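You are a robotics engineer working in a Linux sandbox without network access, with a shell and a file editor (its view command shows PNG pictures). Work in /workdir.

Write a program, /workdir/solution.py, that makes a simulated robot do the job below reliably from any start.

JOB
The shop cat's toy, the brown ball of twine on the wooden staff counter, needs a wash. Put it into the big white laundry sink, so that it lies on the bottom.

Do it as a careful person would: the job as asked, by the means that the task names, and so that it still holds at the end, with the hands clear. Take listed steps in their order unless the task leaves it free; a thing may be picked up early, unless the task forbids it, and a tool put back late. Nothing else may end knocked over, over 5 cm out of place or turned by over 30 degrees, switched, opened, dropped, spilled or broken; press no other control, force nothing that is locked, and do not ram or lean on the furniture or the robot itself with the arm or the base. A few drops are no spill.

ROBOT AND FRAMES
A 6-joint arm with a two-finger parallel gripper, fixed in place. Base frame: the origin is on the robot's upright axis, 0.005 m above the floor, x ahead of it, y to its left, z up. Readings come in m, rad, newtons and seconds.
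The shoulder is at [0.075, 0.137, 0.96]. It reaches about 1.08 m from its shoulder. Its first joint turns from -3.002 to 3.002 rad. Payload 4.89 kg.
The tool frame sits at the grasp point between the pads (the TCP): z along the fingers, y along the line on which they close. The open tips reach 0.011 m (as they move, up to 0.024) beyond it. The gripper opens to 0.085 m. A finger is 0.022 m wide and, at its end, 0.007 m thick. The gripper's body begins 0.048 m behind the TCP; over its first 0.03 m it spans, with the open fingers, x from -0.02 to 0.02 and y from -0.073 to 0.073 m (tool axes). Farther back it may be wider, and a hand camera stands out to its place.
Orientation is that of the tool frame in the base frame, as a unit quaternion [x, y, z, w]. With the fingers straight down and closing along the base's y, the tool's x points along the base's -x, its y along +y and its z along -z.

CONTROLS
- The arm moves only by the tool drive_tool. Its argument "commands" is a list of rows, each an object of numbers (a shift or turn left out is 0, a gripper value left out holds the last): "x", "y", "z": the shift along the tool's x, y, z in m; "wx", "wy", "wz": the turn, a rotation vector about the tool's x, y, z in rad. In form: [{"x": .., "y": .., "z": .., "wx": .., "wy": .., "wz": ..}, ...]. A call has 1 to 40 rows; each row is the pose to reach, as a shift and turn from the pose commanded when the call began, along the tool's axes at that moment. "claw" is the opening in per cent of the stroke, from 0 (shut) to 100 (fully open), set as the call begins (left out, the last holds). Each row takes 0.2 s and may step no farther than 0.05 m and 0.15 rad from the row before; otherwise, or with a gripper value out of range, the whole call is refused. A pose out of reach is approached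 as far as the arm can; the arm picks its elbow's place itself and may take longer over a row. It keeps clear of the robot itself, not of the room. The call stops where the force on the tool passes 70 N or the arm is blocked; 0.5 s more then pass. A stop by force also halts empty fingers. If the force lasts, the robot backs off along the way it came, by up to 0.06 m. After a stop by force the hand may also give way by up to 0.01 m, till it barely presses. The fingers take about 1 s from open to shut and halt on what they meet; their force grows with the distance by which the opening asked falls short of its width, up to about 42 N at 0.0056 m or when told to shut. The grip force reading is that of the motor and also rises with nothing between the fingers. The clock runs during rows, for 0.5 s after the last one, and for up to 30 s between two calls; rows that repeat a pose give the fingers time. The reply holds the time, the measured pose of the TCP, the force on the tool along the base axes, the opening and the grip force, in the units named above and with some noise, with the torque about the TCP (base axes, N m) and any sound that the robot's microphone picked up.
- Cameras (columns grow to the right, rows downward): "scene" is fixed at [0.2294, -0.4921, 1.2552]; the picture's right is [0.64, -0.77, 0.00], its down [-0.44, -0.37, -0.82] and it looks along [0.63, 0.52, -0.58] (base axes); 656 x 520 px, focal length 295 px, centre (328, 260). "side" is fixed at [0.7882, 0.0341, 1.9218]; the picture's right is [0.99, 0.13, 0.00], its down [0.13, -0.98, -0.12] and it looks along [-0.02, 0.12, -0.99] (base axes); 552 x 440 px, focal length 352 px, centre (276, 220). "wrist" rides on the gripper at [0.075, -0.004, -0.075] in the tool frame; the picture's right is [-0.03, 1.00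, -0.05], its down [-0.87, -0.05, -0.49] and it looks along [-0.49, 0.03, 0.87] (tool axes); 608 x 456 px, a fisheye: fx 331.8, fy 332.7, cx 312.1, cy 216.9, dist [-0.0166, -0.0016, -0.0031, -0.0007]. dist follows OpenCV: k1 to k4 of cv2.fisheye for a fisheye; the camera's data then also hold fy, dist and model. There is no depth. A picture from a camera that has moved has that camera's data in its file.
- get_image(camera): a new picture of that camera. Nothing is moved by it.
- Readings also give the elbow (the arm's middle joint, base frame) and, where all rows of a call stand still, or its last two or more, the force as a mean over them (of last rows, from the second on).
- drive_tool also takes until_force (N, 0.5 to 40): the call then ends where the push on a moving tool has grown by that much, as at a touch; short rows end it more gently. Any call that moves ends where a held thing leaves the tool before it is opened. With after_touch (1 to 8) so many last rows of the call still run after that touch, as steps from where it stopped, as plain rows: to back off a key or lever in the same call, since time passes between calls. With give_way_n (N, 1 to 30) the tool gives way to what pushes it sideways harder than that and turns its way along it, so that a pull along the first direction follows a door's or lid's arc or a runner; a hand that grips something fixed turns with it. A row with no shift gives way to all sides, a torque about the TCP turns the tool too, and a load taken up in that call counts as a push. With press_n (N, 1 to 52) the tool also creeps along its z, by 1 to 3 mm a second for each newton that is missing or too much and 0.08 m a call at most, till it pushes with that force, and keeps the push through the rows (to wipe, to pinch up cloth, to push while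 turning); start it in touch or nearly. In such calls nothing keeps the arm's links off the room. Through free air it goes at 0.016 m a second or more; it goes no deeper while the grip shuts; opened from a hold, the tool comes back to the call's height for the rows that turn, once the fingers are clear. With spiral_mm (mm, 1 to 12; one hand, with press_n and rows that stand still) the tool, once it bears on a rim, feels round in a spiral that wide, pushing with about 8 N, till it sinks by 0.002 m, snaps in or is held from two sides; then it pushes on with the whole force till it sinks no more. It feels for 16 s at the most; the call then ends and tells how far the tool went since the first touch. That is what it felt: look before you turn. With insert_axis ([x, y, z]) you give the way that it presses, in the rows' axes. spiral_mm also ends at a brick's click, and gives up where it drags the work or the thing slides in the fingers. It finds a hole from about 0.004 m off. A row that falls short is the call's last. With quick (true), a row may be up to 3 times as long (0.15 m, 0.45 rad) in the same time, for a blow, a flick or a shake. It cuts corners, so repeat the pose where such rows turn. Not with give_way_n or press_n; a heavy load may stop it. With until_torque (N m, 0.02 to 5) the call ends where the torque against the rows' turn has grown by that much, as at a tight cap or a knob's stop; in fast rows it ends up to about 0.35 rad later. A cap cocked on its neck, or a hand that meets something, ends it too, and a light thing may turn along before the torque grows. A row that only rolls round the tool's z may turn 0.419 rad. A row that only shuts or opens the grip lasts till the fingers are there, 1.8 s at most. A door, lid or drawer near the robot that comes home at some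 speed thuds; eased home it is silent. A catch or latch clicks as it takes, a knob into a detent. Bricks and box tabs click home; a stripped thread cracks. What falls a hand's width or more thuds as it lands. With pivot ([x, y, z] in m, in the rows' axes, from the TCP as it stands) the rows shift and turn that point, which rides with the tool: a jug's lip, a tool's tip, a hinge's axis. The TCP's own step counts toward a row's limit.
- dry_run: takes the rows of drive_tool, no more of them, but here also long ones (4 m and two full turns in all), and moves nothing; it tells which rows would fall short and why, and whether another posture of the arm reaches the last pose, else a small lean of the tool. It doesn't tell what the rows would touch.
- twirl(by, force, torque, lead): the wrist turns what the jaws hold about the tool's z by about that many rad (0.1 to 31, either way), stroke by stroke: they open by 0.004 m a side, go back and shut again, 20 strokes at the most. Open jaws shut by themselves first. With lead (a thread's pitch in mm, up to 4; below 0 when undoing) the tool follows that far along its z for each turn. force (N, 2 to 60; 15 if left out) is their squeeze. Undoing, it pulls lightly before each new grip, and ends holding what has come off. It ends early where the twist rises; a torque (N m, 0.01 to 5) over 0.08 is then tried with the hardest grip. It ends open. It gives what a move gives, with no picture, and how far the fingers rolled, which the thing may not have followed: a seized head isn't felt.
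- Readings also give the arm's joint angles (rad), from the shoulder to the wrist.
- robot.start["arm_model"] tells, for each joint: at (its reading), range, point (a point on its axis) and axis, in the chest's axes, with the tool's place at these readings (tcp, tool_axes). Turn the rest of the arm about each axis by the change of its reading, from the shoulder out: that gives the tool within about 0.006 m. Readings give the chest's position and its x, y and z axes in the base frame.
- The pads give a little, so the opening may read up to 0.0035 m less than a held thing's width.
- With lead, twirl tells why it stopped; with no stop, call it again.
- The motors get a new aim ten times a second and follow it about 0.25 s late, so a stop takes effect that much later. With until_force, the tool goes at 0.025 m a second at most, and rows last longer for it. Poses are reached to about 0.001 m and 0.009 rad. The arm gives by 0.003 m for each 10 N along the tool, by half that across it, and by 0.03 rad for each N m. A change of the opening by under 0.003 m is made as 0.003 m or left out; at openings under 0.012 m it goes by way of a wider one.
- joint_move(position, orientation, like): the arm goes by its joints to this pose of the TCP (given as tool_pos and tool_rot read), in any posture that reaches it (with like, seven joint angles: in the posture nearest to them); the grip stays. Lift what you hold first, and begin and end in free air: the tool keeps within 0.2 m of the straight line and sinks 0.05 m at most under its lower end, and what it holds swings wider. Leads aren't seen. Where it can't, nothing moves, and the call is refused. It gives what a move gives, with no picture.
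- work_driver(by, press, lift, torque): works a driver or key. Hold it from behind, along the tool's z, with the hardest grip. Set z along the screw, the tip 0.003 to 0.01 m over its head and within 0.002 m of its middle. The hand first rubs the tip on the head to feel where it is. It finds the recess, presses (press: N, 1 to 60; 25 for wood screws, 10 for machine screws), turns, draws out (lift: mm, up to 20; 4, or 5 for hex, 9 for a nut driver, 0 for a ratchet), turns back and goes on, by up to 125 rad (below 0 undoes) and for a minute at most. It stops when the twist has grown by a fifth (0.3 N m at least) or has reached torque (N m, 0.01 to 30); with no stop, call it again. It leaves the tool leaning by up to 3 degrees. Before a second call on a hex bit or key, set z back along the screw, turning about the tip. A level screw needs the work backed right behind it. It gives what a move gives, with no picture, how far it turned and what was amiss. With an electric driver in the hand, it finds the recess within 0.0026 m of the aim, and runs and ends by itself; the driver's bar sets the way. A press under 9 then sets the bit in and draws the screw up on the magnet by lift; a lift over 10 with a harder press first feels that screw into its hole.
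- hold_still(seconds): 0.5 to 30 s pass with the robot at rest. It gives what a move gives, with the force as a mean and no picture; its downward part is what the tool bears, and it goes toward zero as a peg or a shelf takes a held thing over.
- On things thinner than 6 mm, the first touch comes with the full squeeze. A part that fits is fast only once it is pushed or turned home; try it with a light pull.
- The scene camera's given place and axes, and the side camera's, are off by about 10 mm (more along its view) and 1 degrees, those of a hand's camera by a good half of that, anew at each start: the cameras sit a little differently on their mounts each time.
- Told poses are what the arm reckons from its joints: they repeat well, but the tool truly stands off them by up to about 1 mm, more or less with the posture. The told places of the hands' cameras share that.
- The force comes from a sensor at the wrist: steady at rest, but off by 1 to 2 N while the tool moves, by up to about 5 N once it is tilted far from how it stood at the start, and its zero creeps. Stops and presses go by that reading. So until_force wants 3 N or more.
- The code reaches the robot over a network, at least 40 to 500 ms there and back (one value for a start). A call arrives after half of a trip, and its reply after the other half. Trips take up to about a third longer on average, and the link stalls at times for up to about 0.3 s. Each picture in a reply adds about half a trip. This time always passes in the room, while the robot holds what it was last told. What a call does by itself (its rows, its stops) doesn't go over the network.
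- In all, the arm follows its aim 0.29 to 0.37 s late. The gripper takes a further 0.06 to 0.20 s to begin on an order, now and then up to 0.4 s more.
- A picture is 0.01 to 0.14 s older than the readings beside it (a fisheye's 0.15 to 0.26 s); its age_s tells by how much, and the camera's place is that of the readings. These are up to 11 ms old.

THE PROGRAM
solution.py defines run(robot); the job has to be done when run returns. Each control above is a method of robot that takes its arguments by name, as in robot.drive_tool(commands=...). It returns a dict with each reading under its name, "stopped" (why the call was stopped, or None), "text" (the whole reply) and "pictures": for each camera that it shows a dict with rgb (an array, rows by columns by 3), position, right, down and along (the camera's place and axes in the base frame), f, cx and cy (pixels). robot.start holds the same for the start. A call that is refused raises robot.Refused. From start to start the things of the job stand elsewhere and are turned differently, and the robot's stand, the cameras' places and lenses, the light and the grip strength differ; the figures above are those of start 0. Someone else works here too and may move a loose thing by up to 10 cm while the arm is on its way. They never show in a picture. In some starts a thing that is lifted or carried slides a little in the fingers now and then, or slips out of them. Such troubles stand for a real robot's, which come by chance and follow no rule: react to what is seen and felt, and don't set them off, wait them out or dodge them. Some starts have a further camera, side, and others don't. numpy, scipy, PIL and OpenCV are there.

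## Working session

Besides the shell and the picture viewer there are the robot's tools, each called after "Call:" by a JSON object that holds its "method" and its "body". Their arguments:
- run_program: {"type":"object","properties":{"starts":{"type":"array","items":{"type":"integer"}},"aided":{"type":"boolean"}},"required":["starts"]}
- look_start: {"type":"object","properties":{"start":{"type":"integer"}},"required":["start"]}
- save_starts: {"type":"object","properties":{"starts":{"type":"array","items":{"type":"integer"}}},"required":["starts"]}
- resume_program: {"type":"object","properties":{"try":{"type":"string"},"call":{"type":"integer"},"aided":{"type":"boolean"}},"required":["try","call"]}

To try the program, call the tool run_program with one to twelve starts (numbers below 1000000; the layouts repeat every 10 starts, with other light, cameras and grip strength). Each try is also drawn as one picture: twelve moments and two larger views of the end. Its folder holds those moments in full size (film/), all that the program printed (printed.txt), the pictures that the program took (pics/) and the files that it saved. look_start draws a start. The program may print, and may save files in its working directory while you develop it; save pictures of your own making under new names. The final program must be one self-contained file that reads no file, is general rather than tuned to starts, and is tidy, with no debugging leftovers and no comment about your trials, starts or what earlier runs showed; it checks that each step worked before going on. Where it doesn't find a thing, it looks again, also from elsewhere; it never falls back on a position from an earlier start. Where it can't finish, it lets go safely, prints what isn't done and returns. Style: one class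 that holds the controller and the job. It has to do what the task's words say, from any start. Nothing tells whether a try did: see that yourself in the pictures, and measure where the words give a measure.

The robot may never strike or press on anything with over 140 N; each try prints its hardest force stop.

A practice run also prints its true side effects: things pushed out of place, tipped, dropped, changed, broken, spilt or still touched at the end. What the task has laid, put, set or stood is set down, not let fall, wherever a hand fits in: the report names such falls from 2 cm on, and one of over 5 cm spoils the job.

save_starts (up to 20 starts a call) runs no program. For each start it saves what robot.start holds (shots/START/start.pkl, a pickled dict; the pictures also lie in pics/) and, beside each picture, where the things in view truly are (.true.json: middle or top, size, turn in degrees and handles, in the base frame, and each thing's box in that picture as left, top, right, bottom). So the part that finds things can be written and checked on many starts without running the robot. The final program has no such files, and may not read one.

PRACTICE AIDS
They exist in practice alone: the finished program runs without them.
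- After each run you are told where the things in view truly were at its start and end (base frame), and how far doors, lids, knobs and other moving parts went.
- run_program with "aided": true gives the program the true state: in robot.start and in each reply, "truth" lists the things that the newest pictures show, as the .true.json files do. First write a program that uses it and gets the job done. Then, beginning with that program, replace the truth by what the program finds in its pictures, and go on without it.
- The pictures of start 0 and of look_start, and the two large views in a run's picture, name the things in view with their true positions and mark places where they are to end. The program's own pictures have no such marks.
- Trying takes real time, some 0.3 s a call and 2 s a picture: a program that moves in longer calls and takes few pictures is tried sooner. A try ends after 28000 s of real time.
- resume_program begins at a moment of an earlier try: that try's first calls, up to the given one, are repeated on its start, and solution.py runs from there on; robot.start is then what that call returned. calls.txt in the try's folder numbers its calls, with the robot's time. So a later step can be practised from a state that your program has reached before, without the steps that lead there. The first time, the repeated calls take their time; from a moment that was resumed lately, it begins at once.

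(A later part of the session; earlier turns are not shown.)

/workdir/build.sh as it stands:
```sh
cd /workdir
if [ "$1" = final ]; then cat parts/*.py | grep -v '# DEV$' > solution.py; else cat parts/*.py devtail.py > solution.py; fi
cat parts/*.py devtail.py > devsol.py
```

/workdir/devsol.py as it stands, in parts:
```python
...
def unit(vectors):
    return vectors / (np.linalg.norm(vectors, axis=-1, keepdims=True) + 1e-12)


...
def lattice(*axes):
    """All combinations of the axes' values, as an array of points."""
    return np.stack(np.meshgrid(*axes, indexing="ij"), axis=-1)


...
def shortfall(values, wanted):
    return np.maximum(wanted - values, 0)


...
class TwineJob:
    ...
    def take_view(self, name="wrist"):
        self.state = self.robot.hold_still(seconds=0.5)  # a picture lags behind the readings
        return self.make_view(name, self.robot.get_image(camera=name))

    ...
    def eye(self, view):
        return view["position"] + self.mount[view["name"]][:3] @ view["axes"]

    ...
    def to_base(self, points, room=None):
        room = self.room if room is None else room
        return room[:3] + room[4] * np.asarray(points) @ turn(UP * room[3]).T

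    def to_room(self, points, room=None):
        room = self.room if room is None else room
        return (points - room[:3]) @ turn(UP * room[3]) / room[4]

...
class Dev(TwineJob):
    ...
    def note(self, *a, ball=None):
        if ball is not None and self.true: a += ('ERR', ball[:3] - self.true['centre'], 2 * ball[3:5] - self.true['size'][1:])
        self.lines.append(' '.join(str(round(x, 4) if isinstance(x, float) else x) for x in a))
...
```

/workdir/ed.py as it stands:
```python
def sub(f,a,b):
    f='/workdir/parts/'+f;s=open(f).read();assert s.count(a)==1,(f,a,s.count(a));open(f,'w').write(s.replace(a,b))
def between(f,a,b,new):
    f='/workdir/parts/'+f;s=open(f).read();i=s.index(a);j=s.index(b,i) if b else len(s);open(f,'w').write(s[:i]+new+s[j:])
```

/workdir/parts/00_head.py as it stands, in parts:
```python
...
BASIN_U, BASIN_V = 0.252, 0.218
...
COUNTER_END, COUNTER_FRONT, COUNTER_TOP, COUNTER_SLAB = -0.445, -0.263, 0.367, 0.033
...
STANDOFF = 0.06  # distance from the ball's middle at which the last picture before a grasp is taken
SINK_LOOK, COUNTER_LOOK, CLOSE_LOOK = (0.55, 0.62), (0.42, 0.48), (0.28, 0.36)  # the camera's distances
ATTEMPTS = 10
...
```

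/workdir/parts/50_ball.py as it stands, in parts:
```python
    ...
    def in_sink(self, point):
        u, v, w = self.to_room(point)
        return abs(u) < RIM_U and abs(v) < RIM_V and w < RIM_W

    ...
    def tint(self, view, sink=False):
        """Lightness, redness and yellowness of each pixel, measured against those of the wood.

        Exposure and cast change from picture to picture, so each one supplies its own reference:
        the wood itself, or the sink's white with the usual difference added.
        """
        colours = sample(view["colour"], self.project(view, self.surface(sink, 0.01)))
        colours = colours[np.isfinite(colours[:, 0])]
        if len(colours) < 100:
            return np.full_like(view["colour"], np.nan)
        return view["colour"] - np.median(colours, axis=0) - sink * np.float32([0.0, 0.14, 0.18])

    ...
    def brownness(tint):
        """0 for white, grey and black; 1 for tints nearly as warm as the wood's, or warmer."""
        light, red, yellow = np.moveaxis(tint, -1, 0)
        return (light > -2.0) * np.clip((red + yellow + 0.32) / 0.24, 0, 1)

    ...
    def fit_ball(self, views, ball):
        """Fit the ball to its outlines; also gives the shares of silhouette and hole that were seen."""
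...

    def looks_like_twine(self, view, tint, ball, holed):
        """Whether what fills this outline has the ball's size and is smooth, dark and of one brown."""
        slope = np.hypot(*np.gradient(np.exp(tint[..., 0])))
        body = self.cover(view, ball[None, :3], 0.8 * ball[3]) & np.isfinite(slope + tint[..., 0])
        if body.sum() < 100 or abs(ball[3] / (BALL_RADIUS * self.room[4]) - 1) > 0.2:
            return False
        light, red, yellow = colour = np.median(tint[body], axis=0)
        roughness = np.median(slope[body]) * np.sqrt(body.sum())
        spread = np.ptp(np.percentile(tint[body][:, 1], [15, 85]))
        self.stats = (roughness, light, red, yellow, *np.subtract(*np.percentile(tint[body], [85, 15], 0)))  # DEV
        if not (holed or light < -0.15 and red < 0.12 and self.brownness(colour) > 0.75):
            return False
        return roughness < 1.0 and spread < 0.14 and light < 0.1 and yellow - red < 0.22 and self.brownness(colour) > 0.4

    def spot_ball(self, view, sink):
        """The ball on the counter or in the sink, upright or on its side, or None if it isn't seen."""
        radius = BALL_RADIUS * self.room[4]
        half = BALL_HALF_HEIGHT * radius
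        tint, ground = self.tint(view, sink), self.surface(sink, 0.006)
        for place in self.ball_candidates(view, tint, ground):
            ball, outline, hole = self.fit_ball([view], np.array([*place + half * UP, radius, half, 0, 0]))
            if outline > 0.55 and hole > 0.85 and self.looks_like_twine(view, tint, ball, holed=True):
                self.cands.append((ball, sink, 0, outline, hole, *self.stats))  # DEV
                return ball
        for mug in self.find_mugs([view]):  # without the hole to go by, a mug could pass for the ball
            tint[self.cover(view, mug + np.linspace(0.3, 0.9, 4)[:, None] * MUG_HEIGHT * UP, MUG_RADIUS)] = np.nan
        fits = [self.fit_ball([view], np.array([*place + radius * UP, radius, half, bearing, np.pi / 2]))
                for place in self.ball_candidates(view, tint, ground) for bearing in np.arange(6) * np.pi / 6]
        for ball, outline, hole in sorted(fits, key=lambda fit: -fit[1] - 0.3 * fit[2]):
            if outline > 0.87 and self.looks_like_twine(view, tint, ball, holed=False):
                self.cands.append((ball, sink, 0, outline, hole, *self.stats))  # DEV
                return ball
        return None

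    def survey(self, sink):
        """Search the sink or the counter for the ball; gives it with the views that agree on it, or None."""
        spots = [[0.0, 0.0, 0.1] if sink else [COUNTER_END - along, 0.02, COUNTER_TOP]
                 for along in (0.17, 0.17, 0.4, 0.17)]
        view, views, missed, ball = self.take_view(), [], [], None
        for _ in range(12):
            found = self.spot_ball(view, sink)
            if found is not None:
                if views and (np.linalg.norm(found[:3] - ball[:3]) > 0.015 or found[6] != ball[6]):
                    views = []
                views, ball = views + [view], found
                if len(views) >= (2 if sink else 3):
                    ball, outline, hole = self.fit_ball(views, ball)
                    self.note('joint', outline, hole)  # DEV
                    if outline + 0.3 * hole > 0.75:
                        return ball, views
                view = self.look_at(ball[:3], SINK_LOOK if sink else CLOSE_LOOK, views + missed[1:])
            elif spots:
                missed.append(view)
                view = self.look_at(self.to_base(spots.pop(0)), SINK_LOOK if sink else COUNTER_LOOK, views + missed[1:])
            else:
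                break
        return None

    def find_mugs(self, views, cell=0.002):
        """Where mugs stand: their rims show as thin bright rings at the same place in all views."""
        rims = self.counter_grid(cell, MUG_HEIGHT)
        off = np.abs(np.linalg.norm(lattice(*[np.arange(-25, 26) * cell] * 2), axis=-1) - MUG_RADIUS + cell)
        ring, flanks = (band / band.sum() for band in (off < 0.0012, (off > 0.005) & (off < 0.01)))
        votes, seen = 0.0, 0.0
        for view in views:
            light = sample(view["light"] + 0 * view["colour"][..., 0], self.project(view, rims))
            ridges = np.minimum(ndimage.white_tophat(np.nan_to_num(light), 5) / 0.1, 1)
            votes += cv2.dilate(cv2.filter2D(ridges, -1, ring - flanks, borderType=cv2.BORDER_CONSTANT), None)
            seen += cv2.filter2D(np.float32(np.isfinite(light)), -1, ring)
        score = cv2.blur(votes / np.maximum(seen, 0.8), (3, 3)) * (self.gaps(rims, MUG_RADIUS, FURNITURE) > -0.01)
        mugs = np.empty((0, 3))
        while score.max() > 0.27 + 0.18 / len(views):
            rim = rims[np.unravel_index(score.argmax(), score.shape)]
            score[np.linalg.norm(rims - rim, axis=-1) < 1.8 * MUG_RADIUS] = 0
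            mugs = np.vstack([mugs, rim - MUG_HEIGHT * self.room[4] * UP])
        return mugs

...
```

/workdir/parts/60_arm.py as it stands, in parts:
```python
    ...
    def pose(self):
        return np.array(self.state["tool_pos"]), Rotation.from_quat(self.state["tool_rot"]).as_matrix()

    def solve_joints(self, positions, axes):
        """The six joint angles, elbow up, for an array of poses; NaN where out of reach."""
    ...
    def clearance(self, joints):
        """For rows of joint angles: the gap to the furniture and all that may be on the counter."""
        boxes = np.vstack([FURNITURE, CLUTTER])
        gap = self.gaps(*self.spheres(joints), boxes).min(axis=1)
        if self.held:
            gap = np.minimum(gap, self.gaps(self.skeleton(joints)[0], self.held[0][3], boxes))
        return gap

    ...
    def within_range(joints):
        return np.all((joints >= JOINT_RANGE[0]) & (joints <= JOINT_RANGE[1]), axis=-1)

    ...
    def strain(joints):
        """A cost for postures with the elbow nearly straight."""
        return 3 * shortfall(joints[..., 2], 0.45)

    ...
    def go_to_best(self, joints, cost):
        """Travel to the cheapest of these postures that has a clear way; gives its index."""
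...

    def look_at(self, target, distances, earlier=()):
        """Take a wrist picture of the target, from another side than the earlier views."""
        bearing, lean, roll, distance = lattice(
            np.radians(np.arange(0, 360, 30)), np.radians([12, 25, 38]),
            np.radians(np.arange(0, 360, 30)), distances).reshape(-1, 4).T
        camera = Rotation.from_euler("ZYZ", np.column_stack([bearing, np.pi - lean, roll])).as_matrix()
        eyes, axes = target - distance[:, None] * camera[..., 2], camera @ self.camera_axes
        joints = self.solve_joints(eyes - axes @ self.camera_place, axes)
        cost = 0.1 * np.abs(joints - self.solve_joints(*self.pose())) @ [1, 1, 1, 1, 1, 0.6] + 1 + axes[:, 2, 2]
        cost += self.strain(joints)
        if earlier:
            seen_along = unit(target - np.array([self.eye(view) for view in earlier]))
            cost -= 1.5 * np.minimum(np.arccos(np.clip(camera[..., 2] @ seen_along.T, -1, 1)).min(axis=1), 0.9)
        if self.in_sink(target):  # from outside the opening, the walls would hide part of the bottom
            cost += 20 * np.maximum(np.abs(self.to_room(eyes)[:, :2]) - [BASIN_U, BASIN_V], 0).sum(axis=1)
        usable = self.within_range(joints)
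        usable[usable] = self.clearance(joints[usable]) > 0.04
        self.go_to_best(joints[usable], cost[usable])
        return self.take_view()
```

```bash
cd /workdir && export OMP_NUM_THREADS=1 OPENBLAS_NUM_THREADS=1 && python3 - <<'E'
from ed import *
between('50_ball.py','        if not (holed or light','    def spot_ball','''        return (roughness < 1.0 and spread < 0.14 and light < -0.1 and red < 0.14 and yellow - red < 0.22
                and self.brownness(colour) > brownness)

''')
sub('50_ball.py','def looks_like_twine(self, view, tint, ball, holed):','def looks_like_twine(self, view, tint, ball, brownness):')
sub('50_ball.py','ball, holed=True):','ball, 0.4):')
sub('50_ball.py','ball, holed=False):','ball, 0.75):')
sub('50_ball.py','np.float32([0.0, 0.14, 0.18])','np.float32([0.2, 0.14, 0.18])')
sub('50_ball.py','(light > -2.0)','(light > -2.2)')
E
sh build.sh; python3 t_cand.py runs/00[34568]_*; NEG=1 python3 t_cand.py runs/00[568]_*
```

```text
room err [-0.001   0.0001 -0.004   0.0023  0.0033] [-0.0035 -0.0004 -0.0007  0.0051  0.0037  0.0057]
views 474 time 0.4133773000934456 2.8090288639068604
004_start4 5 vis 1.00 dist 0.86 0.021 [ 1.57  0.    0.    1.    0.5   0.43 -0.74  0.05  0.14  0.53  0.06  0.2  -0.58 -0.21]
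004_start4 14 vis 1.00 dist 0.80 None
005_start11 5 vis 1.00 dist 0.15 None
005_start8 0 vis 1.00 dist 0.85 0.009 [ 0.    0.    0.    1.    0.88  0.44 -0.67  0.05  0.03  0.44  0.06  0.11 -0.67 -0.02]
006_start21 6 vis 1.00 dist 0.15 None
006_start28 0 vis 1.00 dist 0.77 0.009 [ 0.    0.    0.    1.    1.    0.44 -0.68  0.04  0.07  0.41  0.04  0.12 -0.66 -0.02]
008_start40 6 vis 0.86 dist 0.19 None
008_start41 12 vis 1.00 dist 0.16 None
008_start46 22 vis 1.00 dist 0.86 None
views 409 time 0.34998105265983454 2.801950693130493
005_start12 7 vis 1.00 dist 0.66 0.707 [ 1.57  0.    0.    0.92  0.25  0.63 -0.31  0.02  0.    0.34  0.02  0.03 -0.7   0.14]
```

Call:
{"method": "run_program", "body": {"starts": [50,51,52,53,54,55,56,57,58,59], "aided": true}}

```text
start 50: the program ran to its end; ended at 116 s after 59 calls; force stops 0; side effects: none; picture: runs/013_start50/film.png
truly, at the start (base frame, m): ball of twine middle [0.829, 0.52, 0.891], turned -55.0 degrees; laundry tub inside top [0.768, -0.121, 0.515], turned -94.0 degrees
truly, at the end (base frame, m): ball of twine middle [0.716, -0.022, 0.541], turned 162.0 degrees; laundry tub inside top [0.768, -0.121, 0.515], turned -94.0 degrees; tap spout middle [0.98, -0.134, 1.063], turned to 0.0 degrees (shut 0.0, open 60.0); cold tap middle [1.05, -0.199, 0.875], turned to -0.0 degrees (shut 0.0, open 85.0); hot tap middle [1.057, -0.079, 0.875], turned to 0.0 degrees (shut 0.0, open 85.0)
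truly, parts that move: tap spout turns from 0 (shut) to 60 (open) degrees: 0 at the start, 0 to 0 on the way, 0 at the end; kettle switch turns from 0 (shut) to 14 (open) degrees: 0 at the start, 0 to 0 on the way, 0 at the end; kettle lid turns from 0 (shut) to 82 (open) degrees: -0 at the start, -0 to -0 on the way, -0 at the end; hot tap turns from 0 (shut) to 85 (open) degrees: 0 at the start, 0 to 0 on the way, 0 at the end; cold tap turns from 0 (shut) to 85 (open) degrees: -0 at the start, -0 to -0 on the way, -0 at the end; tumble dryer water tank slides from 0 (shut) to 189 (open) mm: 0 at the start, 0 to 0 on the way, 0 at the end
A step failed: the ball is no longer where it was.
Done: the ball of twine lies on the bottom of the sink.

start 51: the program ran to its end; ended at 137 s after 80 calls; force stops 0; side effects: none; picture: runs/013_start51/film.png
truly, at the start (base frame, m): ball of twine middle [0.528, 0.929, 1.011], turned -1.0 degrees; laundry tub inside top [0.614, 0.409, 0.586], turned -93.0 degrees
truly, at the end (base frame, m): ball of twine middle [0.528, 0.929, 1.011], turned -1.0 degrees; laundry tub inside top [0.614, 0.409, 0.586], turned -93.0 degrees; sponge middle [0.517, 1.055, 0.997]; mug middle [0.794, 1.081, 1.032], turned -63.0 degrees
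truly, parts that move: tap spout turns from 0 (shut) to 60 (open) degrees: 0 at the start, 0 to 0 on the way, 0 at the end
A step failed: the arm has no clear way to where it is needed.
A step failed: the arm has no clear way to where it is needed.
A step failed: the arm has no clear way to where it is needed.
A step failed: the arm has no clear way to where it is needed.
A step failed: the arm has no clear way to where it is needed.
A step failed: the arm has no clear way to where it is needed.
A step failed: the arm has no clear way to where it is needed.
A step failed: the arm has no clear way to where it is needed.
A step failed: the arm has no clear way to where it is needed.
A step failed: the arm has no clear way to where it is needed.
Not done: the ball of twine wasn't brought to the bottom of the sink; the arm has no clear way to where it is needed.

start 52: the program ran to its end; ended at 82 s after 41 calls; force stops 0; side effects: none; picture: runs/013_start52/film.png
truly, at the start (base frame, m): ball of twine middle [0.747, 0.39, 0.895], turned 65.0 degrees; laundry tub inside top [0.717, -0.069, 0.521], turned -93.0 degrees; sponge middle [0.627, 0.502, 0.884]
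truly, at the end (base frame, m): ball of twine middle [0.693, 0.026, 0.546], turned -67.0 degrees; laundry tub inside top [0.717, -0.069, 0.521], turned -93.0 degrees; tap spout middle [0.928, -0.079, 1.068], turned to 0.0 degrees (shut 0.0, open 60.0); cold tap middle [0.999, -0.142, 0.88], turned to 0.0 degrees (shut 0.0, open 85.0); tumble dryer water tank middle [0.516, -0.589, 0.727], slid to 0.0 (shut 0.0, open 0.189)
truly, parts that move: tap spout turns from 0 (shut) to 60 (open) degrees: 0 at the start, 0 to 0 on the way, 0 at the end; hot tap turns from 0 (shut) to 85 (open) degrees: 0 at the start, 0 to 0 on the way, 0 at the end; kettle switch turns from 0 (shut) to 14 (open) degrees: 0 at the start, 0 to 0 on the way, 0 at the end; kettle lid turns from 0 (shut) to 82 (open) degrees: -0 at the start, -0 to -0 on the way, -0 at the end; cold tap turns from 0 (shut) to 85 (open) degrees: 0 at the start, 0 to 0 on the way, 0 at the end; tumble dryer water tank slides from 0 (shut) to 189 (open) mm: 0 at the start, 0 to 0 on the way, 0 at the end
Done: the ball of twine lies on the bottom of the sink.

start 53: the program ran to its end; ended at 78 s after 41 calls; force stops 0; side effects: none; picture: runs/013_start53/film.png
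truly, at the start (base frame, m): ball of twine middle [0.976, -0.481, 0.972], turned -161.0 degrees; laundry tub inside top [0.436, -0.635, 0.565], turned -138.0 degrees; sponge middle [0.807, -0.125, 0.961]
truly, at the end (base frame, m): ball of twine middle [0.427, -0.473, 0.591], turned 49.0 degrees; laundry tub inside top [0.436, -0.635, 0.565], turned -138.0 degrees; tap spout middle [0.591, -0.806, 1.162], turned to 0.0 degrees (shut 0.0, open 60.0); cold tap middle [0.596, -0.91, 0.957], turned to -0.0 degrees (shut 0.0, open 85.0); hot tap middle [0.693, -0.821, 0.957], turned to 0.0 degrees (shut 0.0, open 85.0)
truly, parts that move: tap spout turns from 0 (shut) to 60 (open) degrees: 0 at the start, 0 to 0 on the way, 0 at the end; hot tap turns from 0 (shut) to 85 (open) degrees: 0 at the start, 0 to 0 on the way, 0 at the end; cold tap turns from 0 (shut) to 85 (open) degrees: -0 at the start, -0 to -0 on the way, -0 at the end
Done: the ball of twine lies on the bottom of the sink.

start 54: the program ran to its end; ended at 88 s after 41 calls; force stops 0; side effects: none; picture: runs/013_start54/film.png
truly, at the start (base frame, m): ball of twine middle [0.726, 0.042, 0.88], turned -47.0 degrees; laundry tub inside top [0.478, -0.506, 0.509], turned -134.0 degrees; tap spout middle [0.628, -0.651, 1.049], turned to 0.0 degrees (shut 0.0, open 60.0)
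truly, at the end (base frame, m): ball of twine middle [0.527, -0.416, 0.535], turned 16.0 degrees; laundry tub inside top [0.478, -0.506, 0.509], turned -134.0 degrees; tap spout middle [0.628, -0.651, 1.049], turned to 0.0 degrees (shut 0.0, open 60.0); cold tap middle [0.639, -0.744, 0.864], turned to 0.0 degrees (shut 0.0, open 85.0); hot tap middle [0.721, -0.659, 0.864], turned to 0.0 degrees (shut 0.0, open 85.0); tumble dryer water tank middle [-0.011, -0.761, 0.712], slid to 0.0 (shut 0.0, open 0.186)
truly, parts that move: tap spout turns from 0 (shut) to 60 (open) degrees: 0 at the start, 0 to 0 on the way, 0 at the end; kettle switch turns from 0 (shut) to 14 (open) degrees: 0 at the start, 0 to 0 on the way, 0 at the end; hot tap turns from 0 (shut) to 85 (open) degrees: 0 at the start, 0 to 0 on the way, 0 at the end; cold tap turns from 0 (shut) to 85 (open) degrees: 0 at the start, 0 to 0 on the way, 0 at the end; tumble dryer water tank slides from 0 (shut) to 186 (open) mm: 0 at the start, 0 to 0 on the way, 0 at the end
Done: the ball of twine lies on the bottom of the sink.

start 55: the program ran to its end; ended at 86 s after 41 calls; force stops 0; side effects: none; picture: runs/013_start55/film.png
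truly, at the start (base frame, m): ball of twine middle [0.986, -0.054, 0.878], turned -39.0 degrees; laundry tub inside top [0.568, -0.477, 0.509], turned -131.0 degrees
truly, at the end (base frame, m): ball of twine middle [0.568, -0.354, 0.535], turned 101.0 degrees; laundry tub inside top [0.568, -0.477, 0.509], turned -131.0 degrees; tap spout middle [0.724, -0.614, 1.047], turned to 0.0 degrees (shut 0.0, open 60.0); cold tap middle [0.74, -0.706, 0.862], turned to -0.0 degrees (shut 0.0, open 85.0); hot tap middle [0.817, -0.617, 0.862], turned to 0.0 degrees (shut 0.0, open 85.0); tumble dryer water tank middle [0.096, -0.756, 0.712], slid to 0.0 (shut 0.0, open 0.185)
truly, parts that move: tap spout turns from 0 (shut) to 60 (open) degrees: 0 at the start, 0 to 0 on the way, 0 at the end; kettle switch turns from 0 (shut) to 14 (open) degrees: 0 at the start, 0 to 0 on the way, 0 at the end; kettle lid turns from 0 (shut) to 82 (open) degrees: -0 at the start, -0 to -0 on the way, -0 at the end; hot tap turns from 0 (shut) to 85 (open) degrees: 0 at the start, 0 to 0 on the way, 0 at the end; cold tap turns from 0 (shut) to 85 (open) degrees: -0 at the start, -0 to -0 on the way, -0 at the end; tumble dryer water tank slides from 0 (shut) to 185 (open) mm: 0 at the start, 0 to 0 on the way, 0 at the end
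Done: the ball of twine lies on the bottom of the sink.

start 56: the program ran to its end; ended at 80 s after 41 calls; force stops 0; side effects: none; picture: runs/013_start56/film.png
truly, at the start (base frame, m): ball of twine middle [0.926, -0.164, 1.01], turned 179.0 degrees; laundry tub inside top [0.499, -0.625, 0.587], turned -133.0 degrees
truly, at the end (base frame, m): ball of twine middle [0.563, -0.463, 0.616], turned -44.0 degrees; laundry tub inside top [0.499, -0.625, 0.587], turned -133.0 degrees; cold tap middle [0.688, -0.894, 0.993], turned to 0.0 degrees (shut 0.0, open 85.0); tap spout middle [0.673, -0.788, 1.205], turned to 0.0 degrees (shut 0.0, open 60.0); hot tap middle [0.78, -0.795, 0.993], turned to 0.0 degrees (shut 0.0, open 85.0)
truly, parts that move: tap spout turns from 0 (shut) to 60 (open) degrees: 0 at the start, 0 to 0 on the way, 0 at the end; kettle switch turns from 0 (shut) to 14 (open) degrees: 0 at the start, 0 to 0 on the way, 0 at the end; kettle lid turns from 0 (shut) to 82 (open) degrees: -0 at the start, -0 to -0 on the way, -0 at the end; hot tap turns from 0 (shut) to 85 (open) degrees: 0 at the start, 0 to 0 on the way, 0 at the end; cold tap turns from 0 (shut) to 85 (open) degrees: 0 at the start, 0 to 0 on the way, 0 at the end
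Done: the ball of twine lies on the bottom of the sink.

start 57: the program ran to its end; ended at 126 s after 59 calls; force stops 0; side effects: none; picture: runs/013_start57/film.png
truly, at the start (base frame, m): ball of twine middle [0.955, -0.19, 0.915], turned 57.0 degrees; laundry tub inside top [0.479, -0.589, 0.531], turned -140.0 degrees
truly, at the end (base frame, m): ball of twine middle [0.537, -0.506, 0.556], turned -83.0 degrees; laundry tub inside top [0.479, -0.589, 0.531], turned -140.0 degrees; tap spout middle [0.619, -0.755, 1.094], turned to 0.0 degrees (shut 0.0, open 60.0); cold tap middle [0.621, -0.853, 0.9], turned to -0.0 degrees (shut 0.0, open 85.0); hot tap middle [0.715, -0.773, 0.9], turned to 0.0 degrees (shut 0.0, open 85.0)
truly, parts that move: tap spout turns from 0 (shut) to 60 (open) degrees: 0 at the start, 0 to 0 on the way, 0 at the end; kettle switch turns from 0 (shut) to 14 (open) degrees: 0 at the start, 0 to 0 on the way, 0 at the end; kettle lid turns from 0 (shut) to 82 (open) degrees: -0 at the start, -0 to -0 on the way, -0 at the end; hot tap turns from 0 (shut) to 85 (open) degrees: 0 at the start, 0 to 0 on the way, 0 at the end; cold tap turns from 0 (shut) to 85 (open) degrees: -0 at the start, -0 to -0 on the way, -0 at the end; tumble dryer water tank slides from 0 (shut) to 194 (open) mm: 0 at the start, 0 to 0 on the way, 0 at the end
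A step failed: the ball is no longer where it was.
Done: the ball of twine lies on the bottom of the sink.

start 58: the program ran to its end; ended at 90 s after 41 calls; force stops 0; side effects: none; picture: runs/013_start58/film.png
truly, at the start (base frame, m): ball of twine middle [0.962, -0.163, 1.01], turned 43.0 degrees; laundry tub inside top [0.441, -0.65, 0.584], turned -139.0 degrees
truly, at the end (base frame, m): ball of twine middle [0.519, -0.495, 0.614], turned -147.0 degrees; laundry tub inside top [0.441, -0.65, 0.584], turned -139.0 degrees; tap spout middle [0.599, -0.831, 1.205], turned to 0.0 degrees (shut 0.0, open 60.0); cold tap middle [0.602, -0.939, 0.992], turned to -0.0 degrees (shut 0.0, open 85.0)
truly, parts that move: tap spout turns from 0 (shut) to 60 (open) degrees: 0 at the start, 0 to 0 on the way, 0 at the end; kettle switch turns from 0 (shut) to 14 (open) degrees: 0 at the start, 0 to 0 on the way, 0 at the end; kettle lid turns from 0 (shut) to 82 (open) degrees: -0 at the start, -0 to -0 on the way, -0 at the end; hot tap turns from 0 (shut) to 85 (open) degrees: 0 at the start, 0 to 0 on the way, 0 at the end; cold tap turns from 0 (shut) to 85 (open) degrees: -0 at the start, -0 to -0 on the way, -0 at the end
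Done: the ball of twine lies on the bottom of the sink.

start 59: the program ran to its end; ended at 85 s after 41 calls; force stops 0; side effects: none; picture: runs/013_start59/film.png
truly, at the start (base frame, m): ball of twine middle [0.731, -0.044, 0.916], turned 66.0 degrees; laundry tub inside top [0.51, -0.498, 0.531], turned -133.0 degrees; sponge middle [0.815, 0.013, 0.905]; tap spout middle [0.67, -0.645, 1.094], turned to 0.0 degrees (shut 0.0, open 60.0)
truly, at the end (base frame, m): ball of twine middle [0.608, -0.39, 0.557], turned -134.0 degrees; laundry tub inside top [0.51, -0.498, 0.531], turned -133.0 degrees; tap spout middle [0.67, -0.645, 1.094], turned to 0.0 degrees (shut 0.0, open 60.0); cold tap middle [0.684, -0.742, 0.9], turned to -0.0 degrees (shut 0.0, open 85.0); hot tap middle [0.767, -0.651, 0.9], turned to 0.0 degrees (shut 0.0, open 85.0)
truly, parts that move: tap spout turns from 0 (shut) to 60 (open) degrees: 0 at the start, 0 to 0 on the way, 0 at the end; hot tap turns from 0 (shut) to 85 (open) degrees: 0 at the start, 0 to 0 on the way, 0 at the end; cold tap turns from 0 (shut) to 85 (open) degrees: -0 at the start, -0 to -0 on the way, -0 at the end
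Done: the ball of twine lies on the bottom of the sink.
```

```bash
cd /workdir && grep -c skipped runs/013_*/notes.txt; grep -h -E '^(grasp|place)' runs/013_start5[02-9]/notes.txt; head -40 runs/013_start51/notes.txt | cut -c1-220; grep -E '^(grasp|place)' runs/00[568]_start[124]1/notes.txt
```

```text
runs/013_start50/notes.txt:0
runs/013_start51/notes.txt:0
runs/013_start52/notes.txt:0
runs/013_start53/notes.txt:0
runs/013_start54/notes.txt:0
runs/013_start55/notes.txt:0
runs/013_start56/notes.txt:0
runs/013_start57/notes.txt:0
runs/013_start58/notes.txt:0
runs/013_start59/notes.txt:0
grasp [  0.352  220.      20.       0.       0.       0.       0.0122   0.0402   0.0341   0.0299   0.8104]
grasp [  0.2632 180.      15.       0.       0.       0.       0.0126   0.0319   0.0512   0.0833   0.9128]
place -0.1 -0.06 [20.      4.8264] gap 0.0326 0.0594 [-0.1445  1.1811  1.368   2.3114  1.8289 -0.8116]
grasp [  0.2643 170.      15.       0.       0.       0.       0.0106   0.0453   0.052    0.0768   1.3034]
place -0.1 -0.03 [10.      5.4677] gap 0.0365 0.0595 [-0.122   1.1081  1.574   2.5624  1.6981 -0.8125]
grasp [  0.8784 130.      50.       0.       0.       0.       0.0128   0.0416   0.0518   0.0923   0.4689]
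place -0.1 -0.12 [40.     10.1006] gap 0.0255 0.0504 [-0.9796  1.1528  1.2865  1.8437  1.9595 -0.5098]
grasp [  0.0416 290.       0.       0.       0.       0.       0.0155   0.0605   0.0271   0.0276   1.5715]
place -0.1 -0.03 [10.      9.9028] gap 0.0343 0.062 [-0.8968  1.1269  1.591   2.6083  1.7069 -0.8893]
grasp [  0.4171 180.      20.       0.       0.       0.       0.0132   0.0267   0.0715   0.0873   0.8246]
place -0.1 -0.09 [20.      0.0536] gap 0.035 0.0585 [-0.8127  1.1547  1.4402  2.248   1.6099 -0.1077]
grasp [  0.3507 180.      20.       0.       0.       0.       0.0162   0.0597   0.0459   0.0596   0.899 ]
place -0.15 -0.06 [20.      0.4544] gap 0.0252 0.0618 [-0.9147  1.1056  1.234   1.998   1.6444 -0.2039]
grasp [  0.3361   0.     -15.       0.       0.       0.       0.0114   0.041    0.0324   0.0471   0.7261]
grasp [  0.2645 120.      15.       0.       0.       0.       0.012    0.0518   0.0314   0.0548   0.753 ]
place -0.1 -0.03 [10.      4.9996] gap 0.0332 0.0587 [-0.9737  1.1627  1.3558  2.3765  1.6725 -0.6174]
grasp [  0.4385 150.      25.       0.       0.       0.       0.0151   0.0572   0.0497   0.0428   0.784 ]
place -0.15 -0.06 [20.      5.3683] gap 0.0286 0.0632 [-0.9862  1.0907  1.2701  2.025   1.6681 -0.2715]
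grasp [  0.0022 200.       0.       0.       0.       0.       0.0144   0.0594   0.0451   0.0272   1.5222]
place -0.15 0.0 [0.     0.2563] gap 0.0354 0.063 [-0.8181  1.1083  1.561   2.6693  1.5708 -0.8181]
drive 14 {} 10.7 [0.4584, 0.5156, 1.2151] [0.5, -0.3, 0.0] 0.0853 0.1 
pic 0 ([0.528, 0.929, 1.011], 0)
drive 17 {} 16.9 [0.5546, 0.847, 1.256] [0.6, -3.0, 0.2] 0.0853 0.0 
pic 1 ([0.528, 0.929, 1.011], 0)
pic 2 ([0.528, 0.929, 1.011], 0)
drive 3 {} 25.3 [0.5586, 0.845, 1.2561] [0.6, -2.3, -0.1] 0.0853 0.1 
pic 3 ([0.528, 0.929, 1.011], 0)
drive 3 {} 31.4 [0.5595, 0.845, 1.2572] [0.6, -2.6, 0.4] 0.0853 0.0 
pic 4 ([0.528, 0.929, 1.011], 0)
pic 5 ([0.528, 0.929, 1.011], 0)
pic 6 ([0.528, 0.929, 1.011], 0)
drive 3 {} 45.7 [0.5586, 0.8449, 1.2562] [0.8, -2.9, -0.1] 0.0853 0.1 
pic 7 ([0.528, 0.929, 1.011], 0)
drive 3 {} 51.7 [0.5586, 0.8449, 1.2561] [0.5, -2.8, 0.1] 0.0853 0.1 
pic 8 ([0.528, 0.929, 1.011], 0)
pic 9 ([0.528, 0.929, 1.011], 0)
drive 3 {} 61.9 [0.5583, 0.845, 1.2572] [0.7, -2.6, -0.2] 0.0853 0.1 
pic 10 ([0.528, 0.929, 1.011], 0)
drive 3 {} 68.1 [0.5597, 0.8445, 1.2568] [0.8, -2.2, 0.5] 0.0853 0.2 
pic 11 ([0.528, 0.929, 1.011], 0)
pic 12 ([0.528, 0.929, 1.011], 0)
drive 3 {} 78.3 [0.5592, 0.8448, 1.2567] [0.8, -2.4, 0.3] 0.0853 0.1 
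pic 13 ([0.528, 0.929, 1.011], 0)
drive 3 {} 84.5 [0.5592, 0.8448, 1.2567] [0.9, -2.2, 0.4] 0.0853 0.0 
pic 14 ([0.528, 0.929, 1.011], 0)
pic 15 ([0.528, 0.929, 1.011], 0)
drive 3 {} 94.8 [0.5584, 0.8451, 1.2562] [0.7, -2.3, 0.1] 0.0853 0.0 
pic 16 ([0.528, 0.929, 1.011], 0)
drive 3 {} 100.9 [0.5585, 0.8451, 1.257] [0.8, -2.5, 0.1] 0.0853 0.1 
pic 17 ([0.528, 0.929, 1.011], 0)
pic 18 ([0.528, 0.929, 1.011], 0)
drive 3 {} 110.9 [0.5587, 0.8451, 1.2569] [0.6, -2.4, 0.0] 0.0853 0.1 
pic 19 ([0.528, 0.929, 1.011], 0)
drive 3 {} 116.8 [0.5587, 0.8446, 1.2566] [0.7, -2.0, 0.4] 0.0853 0.2 
pic 20 ([0.528, 0.929, 1.011], 0)
pic 21 ([0.528, 0.929, 1.011], 0)
drive 3 {} 127.0 [0.5596, 0.845, 1.2566] [0.3, -2.2, 0.4] 0.0853 0.0 
pic 22 ([0.528, 0.929, 1.011], 0)
pic 23 ([0.528, 0.929, 1.011], 0)
pic 24 ([0.528, 0.929, 1.011], 0)
runs/005_start11/notes.txt:grasp [ 50. -50.   0.] 0.0 tips body loose [0.0159 0.0339 0.0287] [0.9984 1.1963 0.4396 2.5047 1.667  0.0811]
runs/005_start11/notes.txt:place -0.1 0.03 [-30.      20.1049] gap 0.0458 0.0309 [ 0.5165  1.1696  1.5131  3.1992  1.4804 -0.1577]
runs/006_start21/notes.txt:grasp [ 80. -50.   0.] 0.0 tips body loose [0.0164 0.0452 0.0577] [ 0.8871  1.1856  0.4525  2.4434  1.1881 -0.3446]
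runs/006_start21/notes.txt:place -0.1 0.0 [-30.      20.4067] gap 0.0383 0.0307 [ 0.4794  1.141   1.5873  3.1812  1.2985 -0.5047]
runs/008_start41/notes.txt:grasp [  0.9128  60.     -50.       0.       0.       0.       0.0164   0.0442   0.0434   0.0489   0.5022]
runs/008_start41/notes.txt:place -0.1 0.06 [-40.      10.1492] gap 0.036 0.0155 [ 0.4776  1.2395  1.4841  3.4097  1.4297 -0.1701]
```

View /workdir/runs/013_start51/film.png

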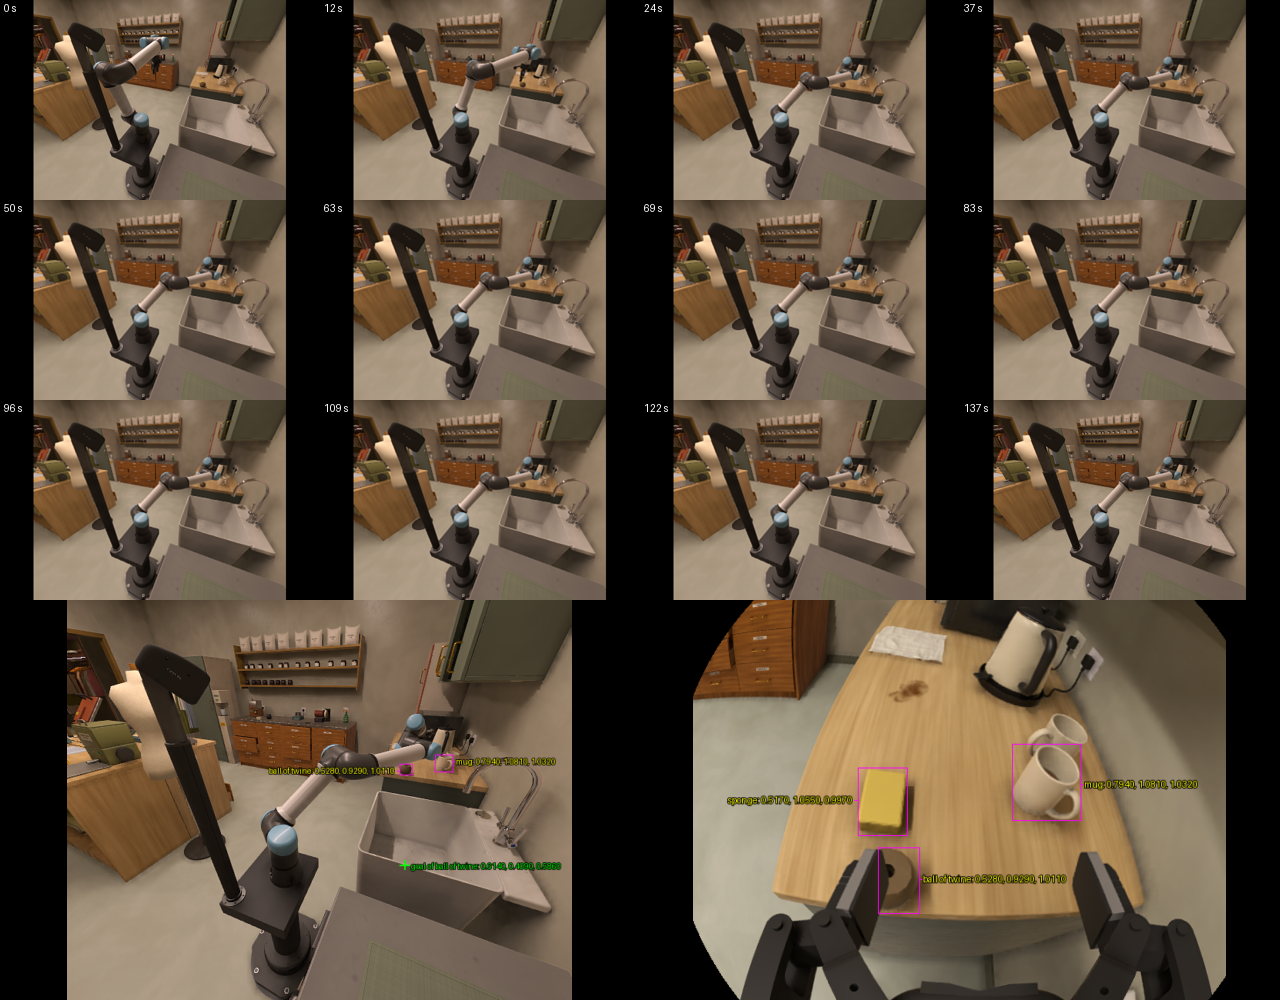

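```bash
cd /workdir && export OMP_NUM_THREADS=1 OPENBLAS_NUM_THREADS=1 && python3 - <<'E'
from ed import *
between('60_arm.py','    def look_at(',None,'''    def look_at(self, target, distance, earlier=()):
        """Take a wrist picture of the target from about this far, and from another side than the earlier views."""
        bearing, lean, roll, stretch = lattice(
            np.radians(np.arange(0, 360, 20)), np.radians([12, 25, 38, 50]),
            np.radians(np.arange(0, 360, 30)), [0.8, 0.93, 1.07, 1.25]).reshape(-1, 4).T
        camera = Rotation.from_euler("ZYZ", np.column_stack([bearing, np.pi - lean, roll])).as_matrix()
        eyes, axes = target - distance * stretch[:, None] * camera[..., 2], camera @ self.camera_axes
        joints = self.solve_joints(eyes - axes @ self.camera_place, axes)
        cost = 0.1 * np.abs(joints - self.solve_joints(*self.pose())) @ [1, 1, 1, 1, 1, 0.6] + 1 + axes[:, 2, 2]
        cost += self.strain(joints) + 8 * (stretch - 1) ** 2 + 2 * np.maximum(lean - 0.7, 0)
        if earlier:
            seen_along = unit(target - np.array([self.eye(view) for view in earlier]))
            apart = np.arccos(np.clip(camera[..., 2] @ seen_along.T, -1, 1)).min(axis=1)
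            cost += 1.5 * shortfall(apart, 0.9) + 10 * shortfall(apart, 0.2)
        if self.in_sink(target):  # from outside the opening, the walls would hide part of the bottom
            cost += 20 * np.maximum(np.abs(self.to_room(eyes)[:, :2]) - [BASIN_U, BASIN_V], 0).sum(axis=1)
        usable = self.within_range(joints)
        usable[usable] = self.clearance(joints[usable]) > 0.04
        self.go_to_best(joints[usable], cost[usable])
        return self.take_view()

''')
sub('00_head.py','SINK_LOOK, COUNTER_LOOK, CLOSE_LOOK = (0.55, 0.62), (0.42, 0.48), (0.28, 0.36)  # the camera\'s distances',
'''SINK_LOOK, COUNTER_LOOK, CLOSE_LOOK = 0.58, 0.45, 0.32  # the camera's distances
SINK_SPOTS = [[u, v, 0.1] for u, v in ((0.0, 0.0), (-0.1, -0.08), (0.1, 0.08), (0.1, -0.08), (-0.1, 0.08))]
COUNTER_SPOTS = [[COUNTER_END - along, v, COUNTER_TOP] for along, v in (
    (0.08, -0.1), (0.17, 0.15), (0.3, -0.12), (0.05, 0.15), (0.4, 0.05), (0.15, -0.2))]  # where to search, in turn''')
between('50_ball.py','    def survey(','    def find_mugs','''    def survey(self, sink):
        """Search the sink or the counter for the ball; gives it with the views that agree on it, or None."""
        tried = []
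        for spot in [None, *(SINK_SPOTS if sink else COUNTER_SPOTS)]:
            if spot is None or self.aim_at(self.to_base(spot), SINK_LOOK if sink else COUNTER_LOOK, tried):
                tried.append(self.take_view())
                found = self.confirm_ball(tried[-1], sink)
                if found:
                    return found
        return None

    def confirm_ball(self, view, sink):
        """If this view shows the ball, look at it from other sides until enough views agree; else None."""
        ball, views, missed = self.spot_ball(view, sink), [view], []
        for _ in range(8):
            if ball is None or len(missed) > 2:
                break
            if not self.aim_at(ball[:3], SINK_LOOK if sink else CLOSE_LOOK, views + missed):
                break
            view = self.take_view()
            again = self.spot_ball(view, sink)
            if again is None:
                missed.append(view)
                continue
            agrees = np.linalg.norm(again[:3] - ball[:3]) < 0.015 and again[6] == ball[6]
            ball, views = again, views * agrees + [view]
            if len(views) >= (2 if sink else 3):
                ball, outline, hole = self.fit_ball(views, ball)
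                self.note('joint', outline, hole)  # DEV
                if outline + 0.3 * hole > 0.75:
                    return ball, views
        return None

''')
E
grep -n "look_at\|go_to_best" parts/*.py inject.py; tail -c 300 parts/60_arm.py; cat inject.py
```

```text
parts/40_room.py:176:            closer = [self.look_at(self.to_base([-0.1, 0.0, 0.2]), SINK_LOOK),
parts/40_room.py:177:                      self.look_at(self.to_base([COUNTER_END - 0.17, 0.02, COUNTER_TOP]), COUNTER_LOOK)]
parts/60_arm.py:134:    def go_to_best(self, joints, cost):
parts/60_arm.py:157:    def look_at(self, target, distance, earlier=()):
parts/60_arm.py:175:        self.go_to_best(joints[usable], cost[usable])
parts/80_job.py:42:        hover, near, grasp, lifted = ways[self.go_to_best(joints, cost)]
parts/80_job.py:121:        above, down = spots[self.go_to_best(joints, cost)]
parts/80_job.py:132:        self.go_to_best(self.solve_joints(hover, axes)[None], [0.0])
inject.py:24:            self.go_to_best(q[None], [0.0]); self.way_out = [spot + 0.15 * UP]; self.set_down(spot + .008 * UP); self.fired = True
            cost += 20 * np.maximum(np.abs(self.to_room(eyes)[:, :2]) - [BASIN_U, BASIN_V], 0).sum(axis=1)
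        usable = self.within_range(joints)
        usable[usable] = self.clearance(joints[usable]) > 0.04
        self.go_to_best(joints[usable], cost[usable])
        return self.take_view()

SINKS = [[0.768, -0.121], [0.614, 0.409], [0.717, -0.069], [0.436, -0.635], [0.478, -0.506], [0.568, -0.477], [0.499, -0.625], [0.479, -0.589], [0.441, -0.65], [0.51, -0.498]]
_Dev = Dev
class Dev(_Dev):
    fired = False
    def __init__(self, robot):
        top = [t for t in robot.start['truth'] if t['name'].startswith('laundry')][0]['top']
        self.mode = MODES[np.linalg.norm(np.subtract(SINKS, top[:2]), axis=1).argmin()]; print('mode', self.mode)
        robot.start['pictures'].pop('side', None)
        super().__init__(robot)
    def guess_rooms(self, views):
        rooms = super().guess_rooms(views)
        if 'blind' in self.mode and len(views) < 5: return [rooms[0] + [0.3, 0.2, 0, 0.7, 0]]
        return rooms
    def lose(self):
        self.fired = True; self.set_claw(100); self.set_claw(0); raise RuntimeError('test: ball lost')
    def put_in_sink(self):
        if 'putback' in self.mode: raise RuntimeError('test: no way')
        if not self.fired and 'drop' in self.mode: self.lose()
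        if not self.fired and 'lay' in self.mode:
            ball, (spot, axes) = self.held
            for sign in (1, -1):
                a = axes @ turn([0, sign * 1.0, 0]); q = self.solve_joints(spot + 0.15 * UP, a)
                if a[:, 2] @ (spot - self.shoulder) > 0 and self.within_range(q): break
            self.go_to_best(q[None], [0.0]); self.way_out = [spot + 0.15 * UP]; self.set_down(spot + .008 * UP); self.fired = True
            raise RuntimeError('test: ball laid')
        super().put_in_sink()
    def set_down(self, spot):
        if not self.fired and 'sinkfall' in self.mode:
            p, a = self.pose(); self.drive([(p, a @ turn([0, 0, k * 0.3])) for k in range(1, 3)] ); p, a = self.pose()
            self.drive([(p, turn(np.cross(unit(p * [1, 1, 0]), UP) * 0.12 * k) @ a) for k in range(1, 9)]); self.lose()
        super().set_down(spot)
```

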